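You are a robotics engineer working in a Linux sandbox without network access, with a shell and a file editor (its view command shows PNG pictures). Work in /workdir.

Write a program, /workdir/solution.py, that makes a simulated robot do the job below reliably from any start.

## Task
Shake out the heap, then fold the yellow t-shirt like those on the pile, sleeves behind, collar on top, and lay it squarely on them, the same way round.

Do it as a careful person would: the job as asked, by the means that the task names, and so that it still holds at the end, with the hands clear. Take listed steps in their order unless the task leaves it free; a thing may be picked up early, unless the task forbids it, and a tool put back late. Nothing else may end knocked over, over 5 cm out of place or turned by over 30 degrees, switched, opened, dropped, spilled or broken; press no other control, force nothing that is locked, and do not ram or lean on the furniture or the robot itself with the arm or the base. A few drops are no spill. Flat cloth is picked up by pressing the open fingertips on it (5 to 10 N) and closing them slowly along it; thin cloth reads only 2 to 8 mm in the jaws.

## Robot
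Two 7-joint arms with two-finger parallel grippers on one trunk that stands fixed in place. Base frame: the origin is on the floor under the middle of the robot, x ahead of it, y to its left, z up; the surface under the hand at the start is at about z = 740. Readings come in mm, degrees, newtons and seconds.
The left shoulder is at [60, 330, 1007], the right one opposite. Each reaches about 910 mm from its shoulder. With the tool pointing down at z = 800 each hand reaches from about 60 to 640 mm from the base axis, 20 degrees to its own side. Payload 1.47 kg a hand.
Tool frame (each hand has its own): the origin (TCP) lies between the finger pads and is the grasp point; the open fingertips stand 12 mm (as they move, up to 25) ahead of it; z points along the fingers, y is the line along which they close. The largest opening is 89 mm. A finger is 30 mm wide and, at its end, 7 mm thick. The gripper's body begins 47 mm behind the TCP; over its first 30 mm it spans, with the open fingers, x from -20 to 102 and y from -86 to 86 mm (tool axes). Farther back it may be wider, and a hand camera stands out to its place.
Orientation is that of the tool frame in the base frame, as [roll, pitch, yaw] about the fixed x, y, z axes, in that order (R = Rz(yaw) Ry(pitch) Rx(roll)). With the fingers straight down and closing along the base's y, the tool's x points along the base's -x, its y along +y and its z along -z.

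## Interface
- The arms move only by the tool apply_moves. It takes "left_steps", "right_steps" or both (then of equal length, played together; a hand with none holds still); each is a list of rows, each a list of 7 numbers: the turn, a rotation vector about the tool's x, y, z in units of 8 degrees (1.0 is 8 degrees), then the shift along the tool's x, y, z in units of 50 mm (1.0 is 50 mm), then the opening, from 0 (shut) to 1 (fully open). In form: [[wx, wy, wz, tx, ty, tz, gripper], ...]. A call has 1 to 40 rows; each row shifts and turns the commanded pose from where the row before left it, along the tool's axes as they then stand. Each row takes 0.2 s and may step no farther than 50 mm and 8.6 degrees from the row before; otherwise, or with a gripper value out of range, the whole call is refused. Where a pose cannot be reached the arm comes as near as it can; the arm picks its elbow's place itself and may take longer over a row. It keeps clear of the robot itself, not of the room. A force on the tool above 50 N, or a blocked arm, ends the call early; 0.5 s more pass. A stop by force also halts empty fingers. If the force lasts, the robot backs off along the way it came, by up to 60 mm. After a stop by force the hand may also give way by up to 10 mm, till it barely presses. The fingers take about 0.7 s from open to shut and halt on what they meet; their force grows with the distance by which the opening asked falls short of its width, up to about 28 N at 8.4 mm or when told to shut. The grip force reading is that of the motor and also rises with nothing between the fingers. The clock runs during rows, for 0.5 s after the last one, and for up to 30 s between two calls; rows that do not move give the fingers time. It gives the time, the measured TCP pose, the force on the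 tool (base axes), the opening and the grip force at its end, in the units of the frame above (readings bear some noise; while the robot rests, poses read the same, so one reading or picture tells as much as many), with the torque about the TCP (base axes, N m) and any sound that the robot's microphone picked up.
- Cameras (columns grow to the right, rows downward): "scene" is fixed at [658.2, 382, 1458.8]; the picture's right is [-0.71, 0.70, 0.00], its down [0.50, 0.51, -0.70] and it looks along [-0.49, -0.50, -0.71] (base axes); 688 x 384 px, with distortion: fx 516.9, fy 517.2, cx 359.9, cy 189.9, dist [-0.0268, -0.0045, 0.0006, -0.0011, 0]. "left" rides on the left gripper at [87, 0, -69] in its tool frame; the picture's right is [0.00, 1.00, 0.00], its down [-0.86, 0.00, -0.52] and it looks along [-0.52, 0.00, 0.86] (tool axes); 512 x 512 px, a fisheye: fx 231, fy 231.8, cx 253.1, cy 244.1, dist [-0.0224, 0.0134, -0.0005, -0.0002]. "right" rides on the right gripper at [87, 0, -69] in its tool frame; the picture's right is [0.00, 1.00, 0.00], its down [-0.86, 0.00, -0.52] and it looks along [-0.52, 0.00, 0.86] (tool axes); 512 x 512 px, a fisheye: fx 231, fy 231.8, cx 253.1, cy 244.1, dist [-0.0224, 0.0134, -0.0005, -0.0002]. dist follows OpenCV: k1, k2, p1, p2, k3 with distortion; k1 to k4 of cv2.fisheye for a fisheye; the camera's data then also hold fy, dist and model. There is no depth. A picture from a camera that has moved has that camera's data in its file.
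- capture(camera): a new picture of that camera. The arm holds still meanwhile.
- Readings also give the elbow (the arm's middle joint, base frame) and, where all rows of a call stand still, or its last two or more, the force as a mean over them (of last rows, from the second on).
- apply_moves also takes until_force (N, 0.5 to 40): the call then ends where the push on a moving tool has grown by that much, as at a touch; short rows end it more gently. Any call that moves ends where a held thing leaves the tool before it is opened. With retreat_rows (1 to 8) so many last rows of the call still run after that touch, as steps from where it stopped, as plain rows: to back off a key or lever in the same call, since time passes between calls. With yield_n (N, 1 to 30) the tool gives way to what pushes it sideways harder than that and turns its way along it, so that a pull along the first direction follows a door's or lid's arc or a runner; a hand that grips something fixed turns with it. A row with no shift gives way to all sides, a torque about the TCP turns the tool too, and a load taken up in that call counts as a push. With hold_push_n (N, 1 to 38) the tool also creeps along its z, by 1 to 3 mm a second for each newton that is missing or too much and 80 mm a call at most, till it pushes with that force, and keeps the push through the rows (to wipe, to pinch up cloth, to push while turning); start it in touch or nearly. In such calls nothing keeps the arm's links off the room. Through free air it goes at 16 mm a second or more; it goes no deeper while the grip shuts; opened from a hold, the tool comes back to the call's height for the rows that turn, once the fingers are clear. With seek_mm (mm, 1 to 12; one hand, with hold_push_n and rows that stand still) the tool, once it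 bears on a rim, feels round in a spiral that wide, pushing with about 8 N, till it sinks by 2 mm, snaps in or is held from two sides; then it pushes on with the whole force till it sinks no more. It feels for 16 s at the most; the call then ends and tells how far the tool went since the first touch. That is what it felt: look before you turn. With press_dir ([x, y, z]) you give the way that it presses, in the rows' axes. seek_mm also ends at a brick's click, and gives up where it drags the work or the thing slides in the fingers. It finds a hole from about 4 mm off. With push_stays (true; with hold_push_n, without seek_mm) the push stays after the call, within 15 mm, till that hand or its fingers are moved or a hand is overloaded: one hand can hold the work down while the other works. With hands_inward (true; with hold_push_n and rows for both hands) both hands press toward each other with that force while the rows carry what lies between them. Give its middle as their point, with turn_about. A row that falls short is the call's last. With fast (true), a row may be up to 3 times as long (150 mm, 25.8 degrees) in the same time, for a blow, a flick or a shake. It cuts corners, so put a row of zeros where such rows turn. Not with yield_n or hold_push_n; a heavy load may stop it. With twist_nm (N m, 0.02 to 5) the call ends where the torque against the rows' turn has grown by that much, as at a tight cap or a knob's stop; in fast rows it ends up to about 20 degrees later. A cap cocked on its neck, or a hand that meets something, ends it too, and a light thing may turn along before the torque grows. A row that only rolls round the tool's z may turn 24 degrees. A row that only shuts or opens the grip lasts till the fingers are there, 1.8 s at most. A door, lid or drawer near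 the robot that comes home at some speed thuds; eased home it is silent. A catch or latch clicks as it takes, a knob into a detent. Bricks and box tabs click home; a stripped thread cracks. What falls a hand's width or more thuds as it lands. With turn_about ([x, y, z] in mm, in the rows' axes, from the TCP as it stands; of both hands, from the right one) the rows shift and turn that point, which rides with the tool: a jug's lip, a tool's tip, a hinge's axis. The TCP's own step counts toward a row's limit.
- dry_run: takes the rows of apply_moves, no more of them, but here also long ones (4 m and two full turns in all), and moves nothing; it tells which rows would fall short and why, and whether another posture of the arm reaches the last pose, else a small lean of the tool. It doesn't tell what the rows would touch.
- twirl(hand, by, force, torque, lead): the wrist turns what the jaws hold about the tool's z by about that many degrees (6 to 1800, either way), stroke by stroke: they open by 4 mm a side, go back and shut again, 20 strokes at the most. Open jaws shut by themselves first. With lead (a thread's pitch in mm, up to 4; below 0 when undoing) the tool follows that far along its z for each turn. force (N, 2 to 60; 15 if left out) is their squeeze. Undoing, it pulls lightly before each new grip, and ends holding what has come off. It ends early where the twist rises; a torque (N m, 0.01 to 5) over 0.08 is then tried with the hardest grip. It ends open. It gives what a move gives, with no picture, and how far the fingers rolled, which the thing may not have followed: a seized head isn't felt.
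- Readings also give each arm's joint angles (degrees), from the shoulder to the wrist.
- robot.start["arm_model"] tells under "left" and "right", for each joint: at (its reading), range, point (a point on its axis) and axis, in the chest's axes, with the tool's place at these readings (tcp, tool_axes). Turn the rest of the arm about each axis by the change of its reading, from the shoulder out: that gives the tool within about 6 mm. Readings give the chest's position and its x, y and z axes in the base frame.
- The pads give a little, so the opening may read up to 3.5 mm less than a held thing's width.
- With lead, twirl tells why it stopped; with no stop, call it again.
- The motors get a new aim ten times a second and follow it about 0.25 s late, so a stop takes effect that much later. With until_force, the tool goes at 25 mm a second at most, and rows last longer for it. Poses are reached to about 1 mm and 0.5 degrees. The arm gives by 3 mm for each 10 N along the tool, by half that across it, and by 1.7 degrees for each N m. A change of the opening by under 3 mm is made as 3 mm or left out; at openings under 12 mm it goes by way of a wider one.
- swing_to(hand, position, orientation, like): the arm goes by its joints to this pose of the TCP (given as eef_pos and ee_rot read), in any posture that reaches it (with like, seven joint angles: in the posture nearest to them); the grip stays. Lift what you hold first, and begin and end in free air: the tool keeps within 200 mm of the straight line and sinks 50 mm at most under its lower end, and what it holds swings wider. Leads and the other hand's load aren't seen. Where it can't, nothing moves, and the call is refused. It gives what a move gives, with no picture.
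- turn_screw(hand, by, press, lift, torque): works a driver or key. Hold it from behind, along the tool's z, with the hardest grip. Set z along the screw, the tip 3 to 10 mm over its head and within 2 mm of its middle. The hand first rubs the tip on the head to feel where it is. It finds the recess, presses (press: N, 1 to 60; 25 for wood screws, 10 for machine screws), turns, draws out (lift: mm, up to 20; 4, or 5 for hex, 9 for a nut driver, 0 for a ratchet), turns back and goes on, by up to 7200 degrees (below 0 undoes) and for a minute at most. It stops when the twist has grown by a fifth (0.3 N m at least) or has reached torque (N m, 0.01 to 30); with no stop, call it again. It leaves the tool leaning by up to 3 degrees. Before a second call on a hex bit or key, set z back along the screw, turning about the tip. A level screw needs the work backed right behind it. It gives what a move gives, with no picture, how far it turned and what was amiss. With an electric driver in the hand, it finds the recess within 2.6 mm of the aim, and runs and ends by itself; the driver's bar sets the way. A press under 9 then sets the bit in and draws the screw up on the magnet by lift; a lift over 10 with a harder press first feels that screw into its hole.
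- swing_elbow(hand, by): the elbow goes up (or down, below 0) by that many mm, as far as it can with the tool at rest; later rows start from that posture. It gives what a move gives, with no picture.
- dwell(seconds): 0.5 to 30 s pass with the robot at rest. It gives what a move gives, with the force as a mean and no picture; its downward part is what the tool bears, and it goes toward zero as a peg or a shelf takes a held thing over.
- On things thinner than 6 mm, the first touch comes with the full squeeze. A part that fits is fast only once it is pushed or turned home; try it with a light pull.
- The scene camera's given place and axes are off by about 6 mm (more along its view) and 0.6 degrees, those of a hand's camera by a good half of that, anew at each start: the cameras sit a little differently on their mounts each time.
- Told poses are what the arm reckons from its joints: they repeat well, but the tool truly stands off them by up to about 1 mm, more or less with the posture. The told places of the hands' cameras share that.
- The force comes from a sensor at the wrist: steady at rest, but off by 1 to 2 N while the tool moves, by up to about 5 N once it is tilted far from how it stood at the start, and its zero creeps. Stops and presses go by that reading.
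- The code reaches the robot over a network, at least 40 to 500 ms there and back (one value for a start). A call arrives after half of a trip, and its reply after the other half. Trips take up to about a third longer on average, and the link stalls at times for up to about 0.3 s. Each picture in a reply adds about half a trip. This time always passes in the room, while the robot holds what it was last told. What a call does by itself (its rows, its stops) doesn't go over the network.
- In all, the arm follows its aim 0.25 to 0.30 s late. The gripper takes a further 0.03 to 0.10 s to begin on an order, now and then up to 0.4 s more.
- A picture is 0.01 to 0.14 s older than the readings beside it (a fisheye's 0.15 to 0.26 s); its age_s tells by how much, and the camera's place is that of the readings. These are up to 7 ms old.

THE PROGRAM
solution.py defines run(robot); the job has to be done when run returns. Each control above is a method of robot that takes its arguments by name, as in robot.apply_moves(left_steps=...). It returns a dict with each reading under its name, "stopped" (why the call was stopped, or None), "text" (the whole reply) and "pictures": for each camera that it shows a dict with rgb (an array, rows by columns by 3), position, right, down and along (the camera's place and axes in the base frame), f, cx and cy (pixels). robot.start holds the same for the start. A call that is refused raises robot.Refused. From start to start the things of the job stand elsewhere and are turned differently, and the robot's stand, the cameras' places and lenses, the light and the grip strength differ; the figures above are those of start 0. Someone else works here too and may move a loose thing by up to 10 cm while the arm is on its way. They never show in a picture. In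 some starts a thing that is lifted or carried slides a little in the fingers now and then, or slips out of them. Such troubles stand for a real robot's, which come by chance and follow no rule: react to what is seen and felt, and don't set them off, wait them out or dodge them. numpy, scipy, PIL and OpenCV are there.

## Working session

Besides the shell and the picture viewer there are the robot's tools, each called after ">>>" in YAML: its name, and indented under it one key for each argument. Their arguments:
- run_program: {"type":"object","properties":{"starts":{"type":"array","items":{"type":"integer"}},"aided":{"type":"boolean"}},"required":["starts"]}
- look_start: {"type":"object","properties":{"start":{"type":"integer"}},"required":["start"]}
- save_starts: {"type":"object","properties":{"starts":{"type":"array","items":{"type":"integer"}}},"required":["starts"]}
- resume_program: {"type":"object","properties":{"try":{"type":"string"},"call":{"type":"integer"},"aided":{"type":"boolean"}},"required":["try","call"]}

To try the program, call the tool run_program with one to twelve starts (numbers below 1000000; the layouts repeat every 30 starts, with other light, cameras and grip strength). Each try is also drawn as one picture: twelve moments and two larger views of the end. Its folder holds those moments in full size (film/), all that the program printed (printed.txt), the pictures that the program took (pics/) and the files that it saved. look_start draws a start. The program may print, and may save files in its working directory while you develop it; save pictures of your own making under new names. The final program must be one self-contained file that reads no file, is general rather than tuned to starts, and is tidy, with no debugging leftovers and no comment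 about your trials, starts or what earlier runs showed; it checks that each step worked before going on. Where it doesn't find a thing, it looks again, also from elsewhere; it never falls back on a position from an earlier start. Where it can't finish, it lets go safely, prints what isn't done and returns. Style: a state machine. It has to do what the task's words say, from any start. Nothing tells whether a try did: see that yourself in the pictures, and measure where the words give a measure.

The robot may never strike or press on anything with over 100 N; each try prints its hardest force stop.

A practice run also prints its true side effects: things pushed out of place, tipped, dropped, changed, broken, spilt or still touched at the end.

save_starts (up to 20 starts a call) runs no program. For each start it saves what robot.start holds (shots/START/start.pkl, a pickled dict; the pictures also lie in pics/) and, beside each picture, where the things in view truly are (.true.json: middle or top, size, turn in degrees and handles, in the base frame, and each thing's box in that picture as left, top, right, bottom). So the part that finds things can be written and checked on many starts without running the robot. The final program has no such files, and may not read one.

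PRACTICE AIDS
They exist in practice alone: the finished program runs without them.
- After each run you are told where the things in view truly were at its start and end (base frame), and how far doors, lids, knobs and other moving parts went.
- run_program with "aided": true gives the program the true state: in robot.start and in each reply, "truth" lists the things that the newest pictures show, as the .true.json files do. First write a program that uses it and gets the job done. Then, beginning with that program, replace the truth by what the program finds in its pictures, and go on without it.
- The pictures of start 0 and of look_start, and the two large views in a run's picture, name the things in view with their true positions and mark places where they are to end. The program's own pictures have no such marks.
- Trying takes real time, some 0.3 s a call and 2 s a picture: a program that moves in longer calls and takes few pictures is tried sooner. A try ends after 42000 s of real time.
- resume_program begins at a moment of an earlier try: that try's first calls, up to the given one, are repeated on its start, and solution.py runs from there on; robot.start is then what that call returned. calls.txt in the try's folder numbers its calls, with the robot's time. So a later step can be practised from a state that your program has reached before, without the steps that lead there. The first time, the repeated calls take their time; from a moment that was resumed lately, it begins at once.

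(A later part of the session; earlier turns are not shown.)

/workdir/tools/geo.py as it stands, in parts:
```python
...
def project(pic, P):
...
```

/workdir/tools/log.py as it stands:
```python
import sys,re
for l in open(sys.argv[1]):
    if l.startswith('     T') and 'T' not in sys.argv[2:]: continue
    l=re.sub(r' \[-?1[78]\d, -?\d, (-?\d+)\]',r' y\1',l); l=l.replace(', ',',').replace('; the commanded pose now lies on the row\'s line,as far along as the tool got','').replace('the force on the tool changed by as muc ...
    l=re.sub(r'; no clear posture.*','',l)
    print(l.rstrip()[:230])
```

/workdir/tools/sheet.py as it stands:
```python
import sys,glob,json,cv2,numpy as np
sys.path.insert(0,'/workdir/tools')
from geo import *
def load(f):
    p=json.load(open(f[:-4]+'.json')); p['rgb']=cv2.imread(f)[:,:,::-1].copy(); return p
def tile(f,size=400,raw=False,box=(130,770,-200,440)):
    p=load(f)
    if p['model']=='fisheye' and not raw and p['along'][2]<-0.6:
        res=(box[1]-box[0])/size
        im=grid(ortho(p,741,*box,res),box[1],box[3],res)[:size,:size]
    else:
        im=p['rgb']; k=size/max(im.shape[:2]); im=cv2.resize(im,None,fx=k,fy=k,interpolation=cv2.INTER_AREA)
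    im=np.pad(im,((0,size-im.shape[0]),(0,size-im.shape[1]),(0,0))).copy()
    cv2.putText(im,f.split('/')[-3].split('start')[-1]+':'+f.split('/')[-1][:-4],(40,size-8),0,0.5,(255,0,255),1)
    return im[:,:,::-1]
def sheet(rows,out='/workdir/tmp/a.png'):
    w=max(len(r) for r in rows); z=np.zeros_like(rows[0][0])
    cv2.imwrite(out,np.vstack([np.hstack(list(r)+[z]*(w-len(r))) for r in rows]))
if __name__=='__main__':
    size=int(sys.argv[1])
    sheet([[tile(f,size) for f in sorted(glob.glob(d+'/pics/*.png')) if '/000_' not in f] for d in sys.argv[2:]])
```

View /workdir/tmp/a.png

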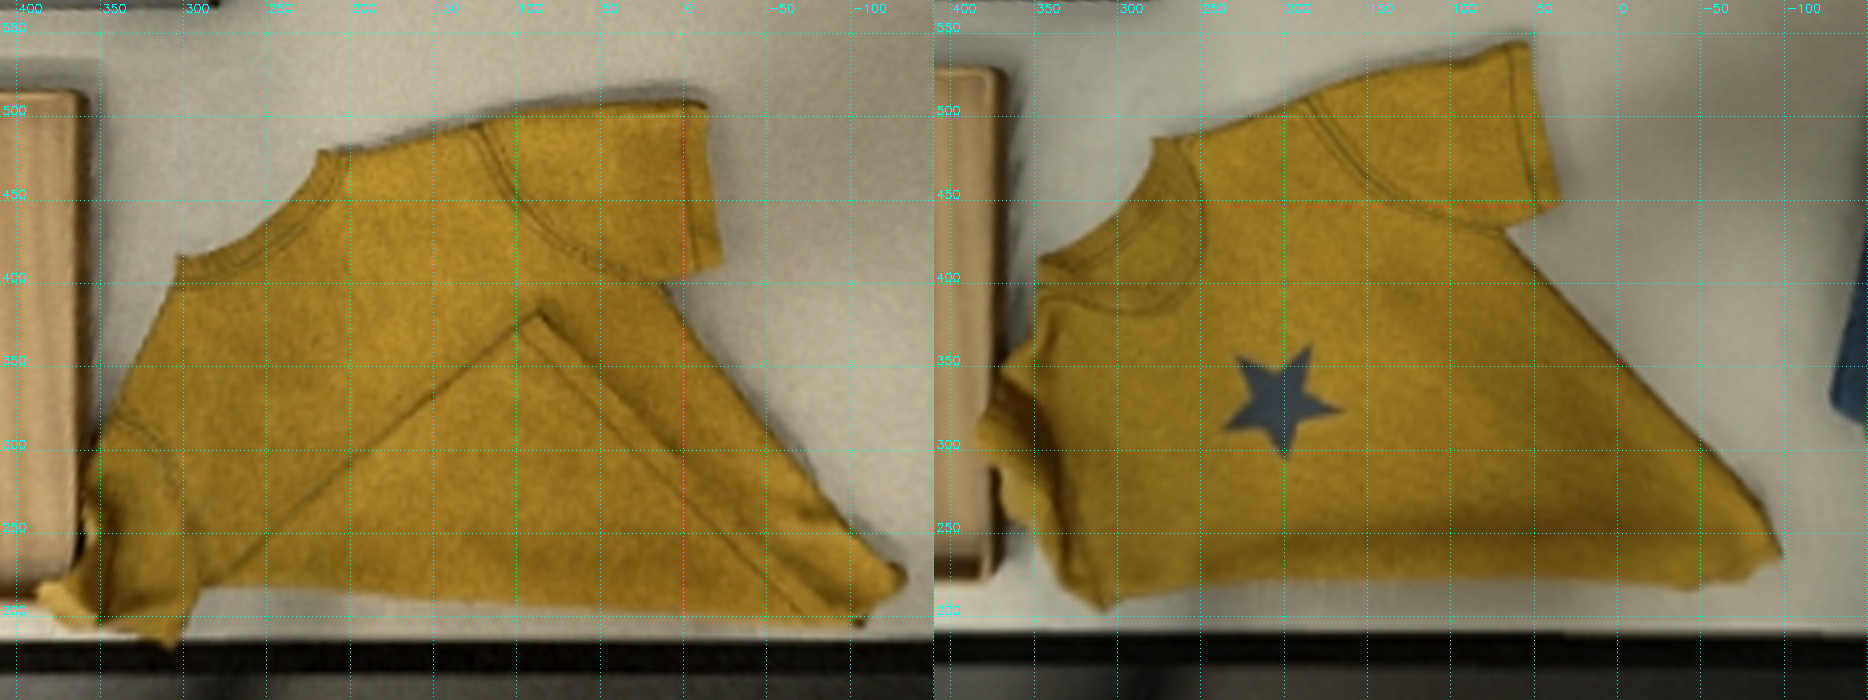

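```bash
cd /workdir
python3 - <<'E'
import sys; sys.path.insert(0,'tools')
from geo import *
import pickle
np.set_printoptions(precision=2,suppress=True,linewidth=200)
def samp(p,pts):
    u,v,ok=project(p,np.array(pts,float)); 
    im=cv2.blur(p['rgb'].astype('f4'),(3,3))
    return np.array([im[int(round(b)),int(round(a))] for a,b in zip(u,v)])
import json
for s in range(0,30,2):
    d=pickle.load(open(f'shots/{s}/start.pkl','rb')); p=d['pictures']['left']; r=d['pictures']['right']
    th={t['name']:t for t in json.load(open(f'shots/{s}/pics/000_right.true.json'))['things']}
    t=np.median(samp(p,[(x,y,740) for x in(230,300,520) for y in (220,260,300)]),0)
    a=samp(p,[(390,70,840),(373,487,745),(625,357,762)])/t
    t2=np.median(samp(r,[(x,y,740) for x in(230,300,520) for y in (-80,-60,-50)]),0)
    g=samp(r,[th['folded green t-shirt']['centre']])/t2
    print(s,t,'Y',a[0],'tray',a[1],'caddy',a[2],'G',g[0], p['f'],p['cx'],p['cy'])
E
```

```text
0 [176.44 172.22 158.  ] Y [0.58 0.44 0.14] tray [0.94 0.79 0.57] caddy [0.51 0.53 0.55] G [0.28 0.44 0.29] 231.0 253.1 244.1
2 [184.78 175.11 150.22] Y [0.53 0.41 0.12] tray [1.   0.84 0.63] caddy [0.49 0.51 0.54] G [0.33 0.47 0.33] 231.0 253.1 244.1
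4 [132.33 124.44 107.44] Y [0.68 0.52 0.14] tray [1.04 0.89 0.66] caddy [0.52 0.53 0.54] G [0.23 0.38 0.24] 231.0 253.1 244.1
6 [145.33 131.44 111.11] Y [0.66 0.52 0.15] tray [0.98 0.82 0.59] caddy [0.51 0.52 0.54] G [0.25 0.41 0.26] 231.0 253.1 244.1
8 [117.89 115.    98.67] Y [0.93 0.73 0.23] tray [1.02 0.85 0.59] caddy [0.53 0.56 0.58] G [0.29 0.45 0.29] 231.0 253.1 244.1
10 [156.22 142.22 119.56] Y [0.6  0.47 0.18] tray [0.92 0.76 0.54] caddy [0.47 0.46 0.5 ] G [0.34 0.51 0.35] 231.0 253.1 244.1
12 [163.   160.78 148.56] Y [0.62 0.48 0.16] tray [0.99 0.85 0.66] caddy [0.51 0.53 0.54] G [0.35 0.52 0.38] 231.0 253.1 244.1
14 [156.89 154.33 143.11] Y [0.83 0.66 0.23] tray [1.14 0.96 0.73] caddy [0.61 0.63 0.66] G [0.33 0.49 0.34] 231.0 253.1 244.1
16 [178.   174.   152.33] Y [0.5  0.38 0.11] tray [0.92 0.76 0.55] caddy [0.48 0.49 0.52] G [0.29 0.43 0.3 ] 231.0 253.1 244.1
18 [152.44 141.89 121.89] Y [0.65 0.5  0.16] tray [1.05 0.89 0.66] caddy [0.59 0.61 0.64] G [0.34 0.48 0.35] 231.0 253.1 244.1
20 [140.11 140.44 128.11] Y [0.86 0.67 0.22] tray [1.09 0.91 0.68] caddy [0.57 0.59 0.61] G [0.33 0.48 0.34] 231.0 253.1 244.1
22 [124.33 122.56 117.67] Y [0.89 0.7  0.24] tray [1.05 0.88 0.64] caddy [0.45 0.48 0.51] G [0.29 0.45 0.31] 231.0 253.1 244.1
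24 [172.22 172.44 161.56] Y [0.82 0.66 0.3 ] tray [1.02 0.86 0.66] caddy [0.48 0.51 0.54] G [0.33 0.49 0.35] 231.0 253.1 244.1
26 [140.   135.56 119.33] Y [0.68 0.54 0.15] tray [1.03 0.86 0.63] caddy [0.52 0.53 0.55] G [0.32 0.47 0.33] 231.0 253.1 244.1
28 [128.67 123.11 110.44] Y [0.59 0.44 0.1 ] tray [1.   0.83 0.59] caddy [0.54 0.55 0.58] G [0.22 0.36 0.24] 231.0 253.1 244.1
```

```bash
cd /workdir; ls; echo ----; cat tools/geo.py; echo ----; cat tools/bot.py; echo ----; cat tools/kin.py; echo ----; cat tools/log.py; echo ----; cat tools/sheet.py; echo; ls runs
```

```text
pics
runs
shots
solution.py
start0
tmp
tools
----
import numpy as np, cv2
from scipy.spatial.transform import Rotation as Rot

def project(pic, P):
    P=np.asarray(P,float)
    d=P-np.asarray(pic['position'])
    x=d@np.asarray(pic['right']); y=d@np.asarray(pic['down']); z=d@np.asarray(pic['along'])
    k=pic['dist']
    if pic['model']=='fisheye':
        r=np.hypot(x,y)+1e-9; th=np.arctan2(r,z); t2=th*th
        td=th*(1+t2*(k[0]+t2*(k[1]+t2*(k[2]+t2*k[3]))))
        u=td*x/r; v=td*y/r; ok=th<1.08
    else:
        zz=np.maximum(z,1e-3); a=x/zz; b=y/zz; r2=a*a+b*b
        g=1+r2*(k[0]+r2*(k[1]+r2*k[4]))
        u=a*g+2*k[2]*a*b+k[3]*(r2+2*a*a); v=b*g+k[2]*(r2+2*b*b)+2*k[3]*a*b
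        ok=(z>1)&(r2<1.5)
    u=u*pic['f']+pic['cx']; v=v*pic['fy']+pic['cy']
    return u,v,ok

def ortho(pic,z=740,x0=100,x1=900,y0=-600,y1=700,res=1.5):
    # picture up = +x, picture left = +y
    xs=np.arange(x1,x0,-res); ys=np.arange(y1,y0,-res)
    X,Y=np.meshgrid(xs,ys,indexing='ij')
    u,v,ok=project(pic,np.stack([X,Y,np.full_like(X,z)],-1))
    im=cv2.remap(pic['rgb'],u.astype('f4'),v.astype('f4'),cv2.INTER_CUBIC)
    im[~ok]=0
    return im
def grid(im,x1=900,y1=700,res=1.5,step=100):
    im=im.copy()
    h,w=im.shape[:2]
    for x in range(-1000,1500,step):
        r=int((x1-x)/res)
        if 0<=r<h:
            im[r,::4]=(0,255,255); cv2.putText(im,str(x),(2,r-2),0,0.4,(0,255,255),1)
    for y in range(-1000,1500,step):
        c=int((y1-y)/res)
        if 0<=c<w:
            im[::4,c]=(0,255,255); cv2.putText(im,str(y),(c+2,12),0,0.4,(0,255,255),1)
    return im
----
import numpy as np, cv2, pickle, time, os
from scipy.spatial.transform import Rotation as Rot
H=('left','right')
def down(yaw=0.,pitch=0.,roll=0.):
    """fingers down, camera toward the robot at yaw 0; pitch>0: fingers lean forward(+x); roll>0: lean to +y"""
    return (Rot.from_euler('z',yaw,degrees=True)*Rot.from_euler('x',roll,degrees=True)*Rot.from_euler('y',-pitch,degrees=True)).as_matrix()@np.diag([-1.,1,-1])
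def frame(z,x):
    z=np.asarray(z,float); z=z/np.linalg.norm(z); x=np.asarray(x,float); x=x-z*(x@z); x/=np.linalg.norm(x)
    return np.stack([x,np.cross(z,x),z],1)
class Bot:
    def __init__(s,robot):
        s.r=robot; s.last=robot.start; s.n=0
        s.g={h:(1.0 if s.last[h+'_finger_gap']>80 else (0. if s.last[h+'_grip_force']>5 else s.last[h+'_finger_gap']/89)) for h in H}
    def p(s,h): return np.array(s.last[h+'_eef_pos'],float)
    def R(s,h): return Rot.from_euler('xyz',s.last[h+'_ee_rot'],degrees=True).as_matrix()
    def rows(s,h,poses):
        p,R=s.p(h),s.R(h); out=[]
        for q,Q,g in poses:
            w=Rot.from_matrix(R.T@Q).as_rotvec(degrees=True)/8; t=R.T@(q-p)/50
            out.append([*map(float,w),*map(float,t),float(g)]); p,R=q,Q
        return out
    def plan(s,legs,step=45,turn=8):
        """legs: list of dict(left=(p,R,g),right=..., n=rows, v=mm per row)"""
        hands=[h for h in H if any(h in l for l in legs)]
        cur={h:(s.p(h),s.R(h),s.g[h]) for h in hands}; out={h:[] for h in hands}
        for l in legs:
            tg={}; n=l.get('n',1)
            for h in hands:
                t=list(l.get(h,()))+[None]*3
                tg[h]=tuple(cur[h][i] if t[i] is None else (np.asarray(t[i],float) if i<2 else t[i]) for i in range(3))
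                d=np.linalg.norm(tg[h][0]-cur[h][0]); a=np.degrees(Rot.from_matrix(cur[h][1].T@tg[h][1]).magnitude())
                n=max(n,int(np.ceil(d/l.get('v',step)-1e-6)),int(np.ceil(a/l.get('w',turn)-1e-6)))
            for h in hands:
                rv=Rot.from_matrix(cur[h][1].T@tg[h][1]).as_rotvec()
                for i in range(1,n+1):
                    f=i/n
                    out[h].append((cur[h][0]+f*(tg[h][0]-cur[h][0]),cur[h][1]@Rot.from_rotvec(rv*f).as_matrix(),cur[h][2]+(f*(tg[h][2]-cur[h][2]) if l.get('slow') else tg[h][2]-cur[h][2])))
                cur[h]=tg[h]
        return out
    def go(s,*legs,**kw):
        pl=s.plan(legs); n=len(next(iter(pl.values())))
        for i in range(0,n,40):
            t=time.time()
            a={h+'_steps':s.rows(h,pl[h][i:i+40]) for h in pl}
            s.last=s.r.apply_moves(**a,**kw)
            for h in pl: s.g[h]=pl[h][i:i+40][-1][2]
            s.say('go%d %.1fs'%(len(pl[h][i:i+40]),time.time()-t))
            x=s.last['text'].split('chest axes')[1].split('\n')[1:]+[l for l in s.last['text'].split('chest axes')[0].split('\n') if not l.startswith(('left_','right_','clock','chest','left joints','right joints'))]
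            x=[l for l in x if l and not l.startswith('stop')]
            if x: print('     X',x)
            if s.last['stopped']: break
        return s.last
    def say(s,tag):
        l=s.last; s.n+=1
        print(s.n,tag,'t=%.1f'%l['clock'],' | '.join('%s %s %s F%s gap%.1f'%(h[0],l[h+'_eef_pos'],np.round(l[h+'_ee_rot']).astype(int).tolist(),l[h+'_wrist_force'],l[h+'_finger_gap']) for h in H),'E',l['right_elbow'],l['stopped'] or '',flush=True)
        s.truth(l)
    def truth(s,l):
        for t in l.get('truth',[]) or []:
            if isinstance(t,dict) and t.get('name','').startswith('yellow'): 
                s.T=t; print('     T',np.array(t['own_corners']+[t['neck']]).astype(int).tolist(),t['lies_open'])
    def cap(s,c):
        t=time.time(); r=s.r.capture(camera=c); s.n+=1
        print(s.n,'cap',c,'%.1fs'%(time.time()-t)); s.truth(r)
        return r['pictures'][c]
    def dry(s,*legs):
        pl=s.plan(legs,step=1e9,turn=1e9)
        s.n+=1
        return s.r.dry_run(**{h+'_steps':s.rows(h,pl[h]) for h in pl})

    def home(s):
        from kin import Arm
        s.A={h:Arm(s.r.start['arm_model'][h]) for h in H} if 'arm_model' in s.r.start else None
        for h,p,y,seed in (('right',(380,-140,1150),-180,[-20,-10,50,110,0,80,0]),('left',(430,200,1150),180,[20,-10,0,110,0,80,0])):
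            q=s.A[h].track(seed,np.array(p),down(y))
            s.last=s.r.swing_to(hand=h,position=list(p),orientation=Rot.from_matrix(down(y)).as_euler('xyz',degrees=True).tolist(),like=q.tolist())
            s.say('swing'); print('   ',q.round(),s.last[h+'_joint angles'])
        s.yaw={'left':180,'right':-180}
    def turn(s,h,yaw):
        """yaw waypoints from the present unwrapped yaw"""
        y0=s.yaw[h]; s.yaw[h]=yaw; return y0,yaw
    def to(s,legs,**kw):
        """legs: dict(left=(p,yaw,g,[tilt vector]),...) with unwrapped yaws"""
        out=[]
        cur={h:s.p(h) for h in H}
        for l in legs:
            hs=[h for h in H if h in l]
            T={h:(list(l[h])+[None]*4)[:4] for h in hs}
            k=max([1]+[int(np.ceil(abs(T[h][1]-s.yaw[h])/170)) for h in hs if T[h][1] is not None])
            for i in range(1,k+1):
                d={a:b for a,b in l.items() if a not in H}
                for h in hs:
                    p,y,g,tl=T[h]
                    yy=s.yaw[h] if y is None else s.yaw[h]+(y-s.yaw[h])*i/k
                    R=down(yy)
                    if tl is not None: R=Rot.from_rotvec(np.cross([0,0,-1],[tl[0],tl[1],0]),degrees=True).as_matrix()@R
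                    d[h]=(None if p is None else cur[h]+(np.array(p)-cur[h])*i/k,None if (y is None and tl is None) else R,g)
                out.append(d)
            for h in hs:
                if T[h][0] is not None: cur[h]=np.array(T[h][0],float)
                if T[h][1] is not None: s.yaw[h]=T[h][1]
        return s.go(*out,**kw)
----
import numpy as np, pickle
from scipy.spatial.transform import Rotation as Rot
class Arm:
    def __init__(s,m,chest=(0,0,1007)):
        s.q0=np.array(m['at']); s.pt=np.array(m['point'])+chest; s.ax=np.array(m['axis']); s.ax/=np.linalg.norm(s.ax,axis=1)[:,None]
        s.tcp=np.array(m['tcp'])+chest; s.R0=Rot.from_matrix(np.array(m['tool_axes']).T).as_matrix(); s.rng=np.array(m['range'])
    def fk(s,q):
        R=np.eye(3); t=np.zeros(3); P=[];A=[]
        Qs=Rot.from_rotvec(s.ax*np.radians(np.asarray(q)-s.q0)[:,None]).as_matrix()
        for i in range(7):
            P.append(R@s.pt[i]+t); A.append(R@s.ax[i])
            Q=Qs[i]; t=t+R@(s.pt[i]-Q@s.pt[i]); R=R@Q
        return R@s.tcp+t,R@s.R0,np.array(P),np.array(A)
    def jac(s,q):
        p,R,P,A=s.fk(q)
        return p,R,np.vstack([np.cross(A,p-P).T/1000,A.T])
    def step(s,q,pt,Rt,it=3,lam=1e-4):
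        q=np.array(q,float)
        for _ in range(it):
            p,R,J=s.jac(q)
            e=np.r_[(pt-p)/1000,Rot.from_matrix(Rt@R.T).as_rotvec()]
            q+=np.degrees(J.T@np.linalg.solve(J@J.T+lam*np.eye(6),e))
        return q
    def track(s,q,pt,Rt,n=20):
        p,R,_,_=s.fk(q); rv=Rot.from_matrix(R.T@Rt).as_rotvec()
        for i in range(1,n+1):
            q=s.step(q,p+(np.asarray(pt)-p)*i/n,R@Rot.from_rotvec(rv*i/n).as_matrix())
        return q
def arms():
    d=pickle.load(open('/workdir/shots/0/start.pkl','rb'))
    return {h:Arm(d['arm_model'][h]) for h in('left','right')}
----
import sys,re
for l in open(sys.argv[1]):
    if l.startswith('     T') and 'T' not in sys.argv[2:]: continue
    l=re.sub(r' \[-?1[78]\d, -?\d, (-?\d+)\]',r' y\1',l); l=l.replace(', ',',').replace('; the commanded pose now lies on the row\'s line,as far along as the tool got','').replace('the force on the tool changed by as much as was asked','force')
    l=re.sub(r'; no clear posture.*','',l)
    print(l.rstrip()[:230])
----
import sys,glob,json,cv2,numpy as np
sys.path.insert(0,'/workdir/tools')
from geo import *
def load(f):
    p=json.load(open(f[:-4]+'.json')); p['rgb']=cv2.imread(f)[:,:,::-1].copy(); return p
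def tile(f,size=400,raw=False,box=(130,770,-200,440)):
    p=load(f)
    if p['model']=='fisheye' and not raw and p['along'][2]<-0.6:
        res=(box[1]-box[0])/size
        im=grid(ortho(p,741,*box,res),box[1],box[3],res)[:size,:size]
    else:
        im=p['rgb']; k=size/max(im.shape[:2]); im=cv2.resize(im,None,fx=k,fy=k,interpolation=cv2.INTER_AREA)
    im=np.pad(im,((0,size-im.shape[0]),(0,size-im.shape[1]),(0,0))).copy()
    cv2.putText(im,f.split('/')[-3].split('start')[-1]+':'+f.split('/')[-1][:-4],(40,size-8),0,0.5,(255,0,255),1)
    return im[:,:,::-1]
def sheet(rows,out='/workdir/tmp/a.png'):
    w=max(len(r) for r in rows); z=np.zeros_like(rows[0][0])
    cv2.imwrite(out,np.vstack([np.hstack(list(r)+[z]*(w-len(r))) for r in rows]))
if __name__=='__main__':
    size=int(sys.argv[1])
    sheet([[tile(f,size) for f in sorted(glob.glob(d+'/pics/*.png')) if '/000_' not in f] for d in sys.argv[2:]])

002_start1
004_start0
005_start0
005_start1
005_start2
006_start0
006_start1
006_start2
006_start3
006_start4
```

```bash
cd /workdir; cat solution.py; cat runs/006_start2/calls.txt | cut -c1-200; ls runs/006_start2 runs/006_start2/pics
```

```text
import sys, os, time
sys.path.insert(0,'/workdir/tools')
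from bot import *
S=int(os.getcwd().split('start')[-1])
F=dict(v=110,w=24)
def U(v): v=np.array(v,float); return v/np.linalg.norm(v)
def ang(v): return np.degrees(np.arctan2(v[1],v[0]))
def yawfor(h,d,pref):
    y=ang(d)-90
    c=[y+180*k for k in range(-4,5)]
    c=[v for v in c if (5<v<290 if h=='left' else -290<v<-5)]
    return min(c,key=lambda v:abs(v-pref))
def pinch(b,T,op=.4):
    b.to([dict({h:((*q,880),y,op) for h,(q,y) in T.items()},**F),dict({h:((*q,772),) for h,(q,y) in T.items()},v=55)],fast=True)
    b.to([dict({h:() for h in T},n=3),dict({h:(None,None,0) for h in T},n=5,slow=True)],hold_push_n=7)
def look(b):
    b.to([dict(left=((430,130,1150),180,1),right=((380,-200,1150),-180,1),**F)],fast=True)
    b.cap('left')
def spread_lay(b,d0,d1,yl,yr,drop):
    zt=740+drop+90
    b.to([dict({h:((*b.p(h)[:2],900),) for h in H},v=60),dict(left=((480,120+d0/2,zt),yl),right=((480,120-d0/2,zt),yr),v=70,w=20)],fast=True)
    b.to([dict(left=((480,120+d1/2,zt),),right=((480,120-d1/2,zt),),v=5)],until_force=2.5)
    l,r=b.p('left'),b.p('right'); print('width',l[1]-r[1])
    l[1]-=4; r[1]+=4
    def at(x,z,**k): return dict(left=((x,l[1],z),),right=((x,r[1],z),),**k)
    b.to([at(480,zt-70,v=150),at(480,zt-70),at(480,zt+30,v=150),at(480,zt+30),at(480,zt-70,v=150),at(480,zt-70),at(480,zt,v=150),at(480,zt)],fast=True)
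    b.cap('scene')
    b.to([at(630,zt-60,v=50),at(600,740+drop-30,v=40),at(330,830,v=45),at(240,775,v=30),dict(left=(None,None,.35),right=(None,None,.35),n=3),at(240,900)])
    look(b)
def run(robot):
    b=Bot(robot); b.truth(robot.start)
    b.home()
    if S==4:
        b.cap('left'); b.cap('right')
        for h,p,op in (('left',(600,200),0),('left',(600,200),.4),('left',(250,200),1),('right',(600,0),0.4),('right',(250,-60),.4)):
            b.to([dict({h:((*p,900),None,op)},**F),dict({h:((*p,775),)})],fast=True)
            b.to([dict({h:((*p,745),)},v=2)],until_force=3)
            b.to([dict({h:(b.p(h)-[0,0,2],)},n=1),dict({h:()},n=3)])
            b.to([dict({h:((*p,900),)}),dict({h:((400,p[1]*2-100,1100),)},**F)],fast=True)
        for yl,yr in ((180,-180),(270,-270),(90,-270),(90,-90)):
          for op in (0,.4):
            b.to([dict(left=((450,300,900),yl,op),right=((450,0,900),yr,op),**F)],fast=True)
            r=b.dry(dict(left=((450,0,900),),n=30)); print(yl,yr,op,r['text'][:400])
        b.to([dict(left=((350,330,900),90,.4),right=((450,50,900),-180,.4),**F)],fast=True)
        r=b.dry(dict(left=((250,200,900),)),dict(left=((250,50,900),)),dict(left=((450,50,900),),n=20)); print(r['text'][:400])
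        b.to([dict(left=((350,330,1100),180),right=((400,-100,1000),-180),**F)],fast=True)
        r=b.dry(dict(right=((400,-330,780),)),dict(right=((200,-330,780),),n=20)); print(r['text'][:400])
        r=b.dry(dict(right=((400,-330,880),)),dict(right=((200,-330,880),),n=20)); print(r['text'][:400])
        return
    oc=np.array(b.T['own_corners'])[:,:2]; c=np.array(b.T['centre'])[:2]
    sl,sr=sorted(oc[2:],key=lambda p:-p[1])
    if S in (0,1):
        e=U(sl-sr); d=e if S==0 else np.array([e[1],-e[0]])
        yl=yawfor('left',d,180 if S==0 else 270); yr=yawfor('right',d,-180 if S==0 else -270)
        pinch(b,dict(left=(sl-e*14,yl),right=(sr+e*14,yr)))
        t=ang(e)-90
        spread_lay(b,330,470,yl-t,yr-t,360)
    else:
        d=U(c-sl); q=sl+d*14
        pinch(b,dict(left=(q,yawfor('left',d,180))))
        b.to([dict(left=((*q,1000),),v=60),dict(left=((450,130,1290),180),v=80,w=20),dict(left=((450,130,1190),),v=150),dict(left=()),dict(left=((450,130,1290),),v=150),dict(left=()),dict(left=((450,130,1190),),v=150),dict(left=()),dict(left=((450,130,1290),),v=150),dict(left=())],fast=True)
        b.to([dict(left=((480,60,1220),),right=((380,-230,1100),)),dict(left=((400,330,850),),v=40)])
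        b.to([dict(right=((400,0,1000),),**F)],fast=True)
        b.cap('right')
        oc=np.array(b.T['own_corners'])[:,:2]
        k=0 if np.linalg.norm(oc[0]-b.p('left')[:2])>np.linalg.norm(oc[1]-b.p('left')[:2]) else 1
        e=U(b.p('left')[:2]-oc[k]); yr=yawfor('right',e,-180)
        pinch(b,dict(right=(oc[k]+e*14,yr)))
        spread_lay(b,350,490,180,-180,330)
    oc=np.array(b.T['own_corners'])[:,:2]; nk=np.array(b.T['neck'])[:2]
    hl,hr=sorted(oc[:2],key=lambda p:-p[1]); e=U(hl-hr); n=np.array([e[1],-e[0]]); n*=np.sign(n@(nk-hl))
    t=ang(e)-90
    yl=yawfor('left',n,270); yr=yawfor('right',n,-270)
    pinch(b,dict(left=(hl-e*16+n*10,yl),right=(hr+e*16+n*10,yr)))
    spread_lay(b,210,330,yawfor('left',(1,0),yl-t),yawfor('right',(1,0),yr-t),400)
    for p in ((330,120,1000),(480,120,1000)):
        b.to([dict(left=(p,),**F)],fast=True); b.cap('left')
1 4.0 s swing_to
2 7.9 s swing_to
3 9.6 s apply_moves
4 12.2 s apply_moves
5 17.5 s apply_moves
6 21.2 s apply_moves
7 22.6 s apply_moves
8 22.7 s capture
9 24.2 s apply_moves
10 27.6 s apply_moves
11 30.5 s apply_moves
12 34.6 s apply_moves
13 36.9 s apply_moves
14 37.0 s capture
15 48.9 s apply_moves
16 51.2 s apply_moves
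17 51.3 s capture
18 53.0 s apply_moves
19 60.9 s apply_moves
20 64.8 s apply_moves
21 67.1 s apply_moves
22 69.5 s apply_moves
23 69.6 s capture
24 70.8 s apply_moves
25 73.7 s apply_moves
26 73.8 s capture
27 75.7 s apply_moves
28 75.8 s capture
29 77.7 s apply_moves
30 77.8 s capture
runs/006_start2:
calls.txt
film
film.png
pics
printed.txt
solution.py

runs/006_start2/pics:
000_left.json
000_left.png
000_right.json
000_right.png
000_scene.json
000_scene.png
011_right.json
011_right.png
019_scene.json
019_scene.png
023_left.json
023_left.png
031_scene.json
031_scene.png
034_left.json
034_left.png
037_left.json
037_left.png
039_left.json
039_left.png
```

View /workdir/start0/pics/000_scene.png

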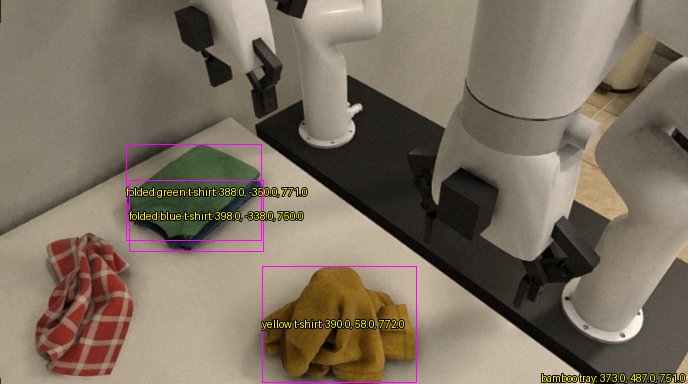

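```bash
cd /workdir; python tools/sheet.py 330 runs/006_start0 runs/006_start1 runs/006_start2 runs/006_start3; python - <<'E'
import json
t=json.load(open('/workdir/shots/0/pics/000_scene.true.json'))
for x in (t if isinstance(t,list) else t.get('things',t)):
    print(x)
E
```

```text
{'name': 'yellow t-shirt', 'centre': [390.0, 58.0, 772.0], 'corners': [[291.0, 102.0, 742.0], [461.0, -41.0, 744.0], [491.0, 7.0, 744.0], [342.0, 175.0, 748.0]], 'top_z': 851.0, 'own_corners': [[469.0, 63.0, 741.0], [397.0, 54.0, 741.0], [341.0, 156.0, 741.0], [445.0, -19.0, 741.0]], 'lies_open': 0.21, 'neck': [306.0, 80.0, 745.0], 'box': [262, 266, 416, 382]}
{'name': 'folded green t-shirt', 'centre': [388.0, -350.0, 771.0], 'size': [189.0, 229.0, 21.0], 'yaw': -78.0, 'tilt': 0, 'foot_top_z': [761.0, 782.0], 'box': [126, 144, 261, 240]}
{'name': 'folded blue t-shirt', 'centre': [398.0, -338.0, 750.0], 'size': [189.0, 229.0, 21.0], 'yaw': -81.0, 'tilt': 0, 'foot_top_z': [738.0, 762.0], 'box': [129, 180, 263, 251]}
{'name': 'bamboo tray', 'centre': [373.0, 487.0, 751.0], 'size': [250.0, 300.0, 22.0], 'yaw': -90.0, 'tilt': 0, 'foot_top_z': [740.0, 762.0], 'box': [568, 388, 578, 391]}
{'name': 'stone caddy', 'centre': [624.0, 357.0, 751.0], 'size': [156.0, 123.0, 22.0], 'yaw': -90.0, 'tilt': 0, 'foot_top_z': [740.0, 762.0]}
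```

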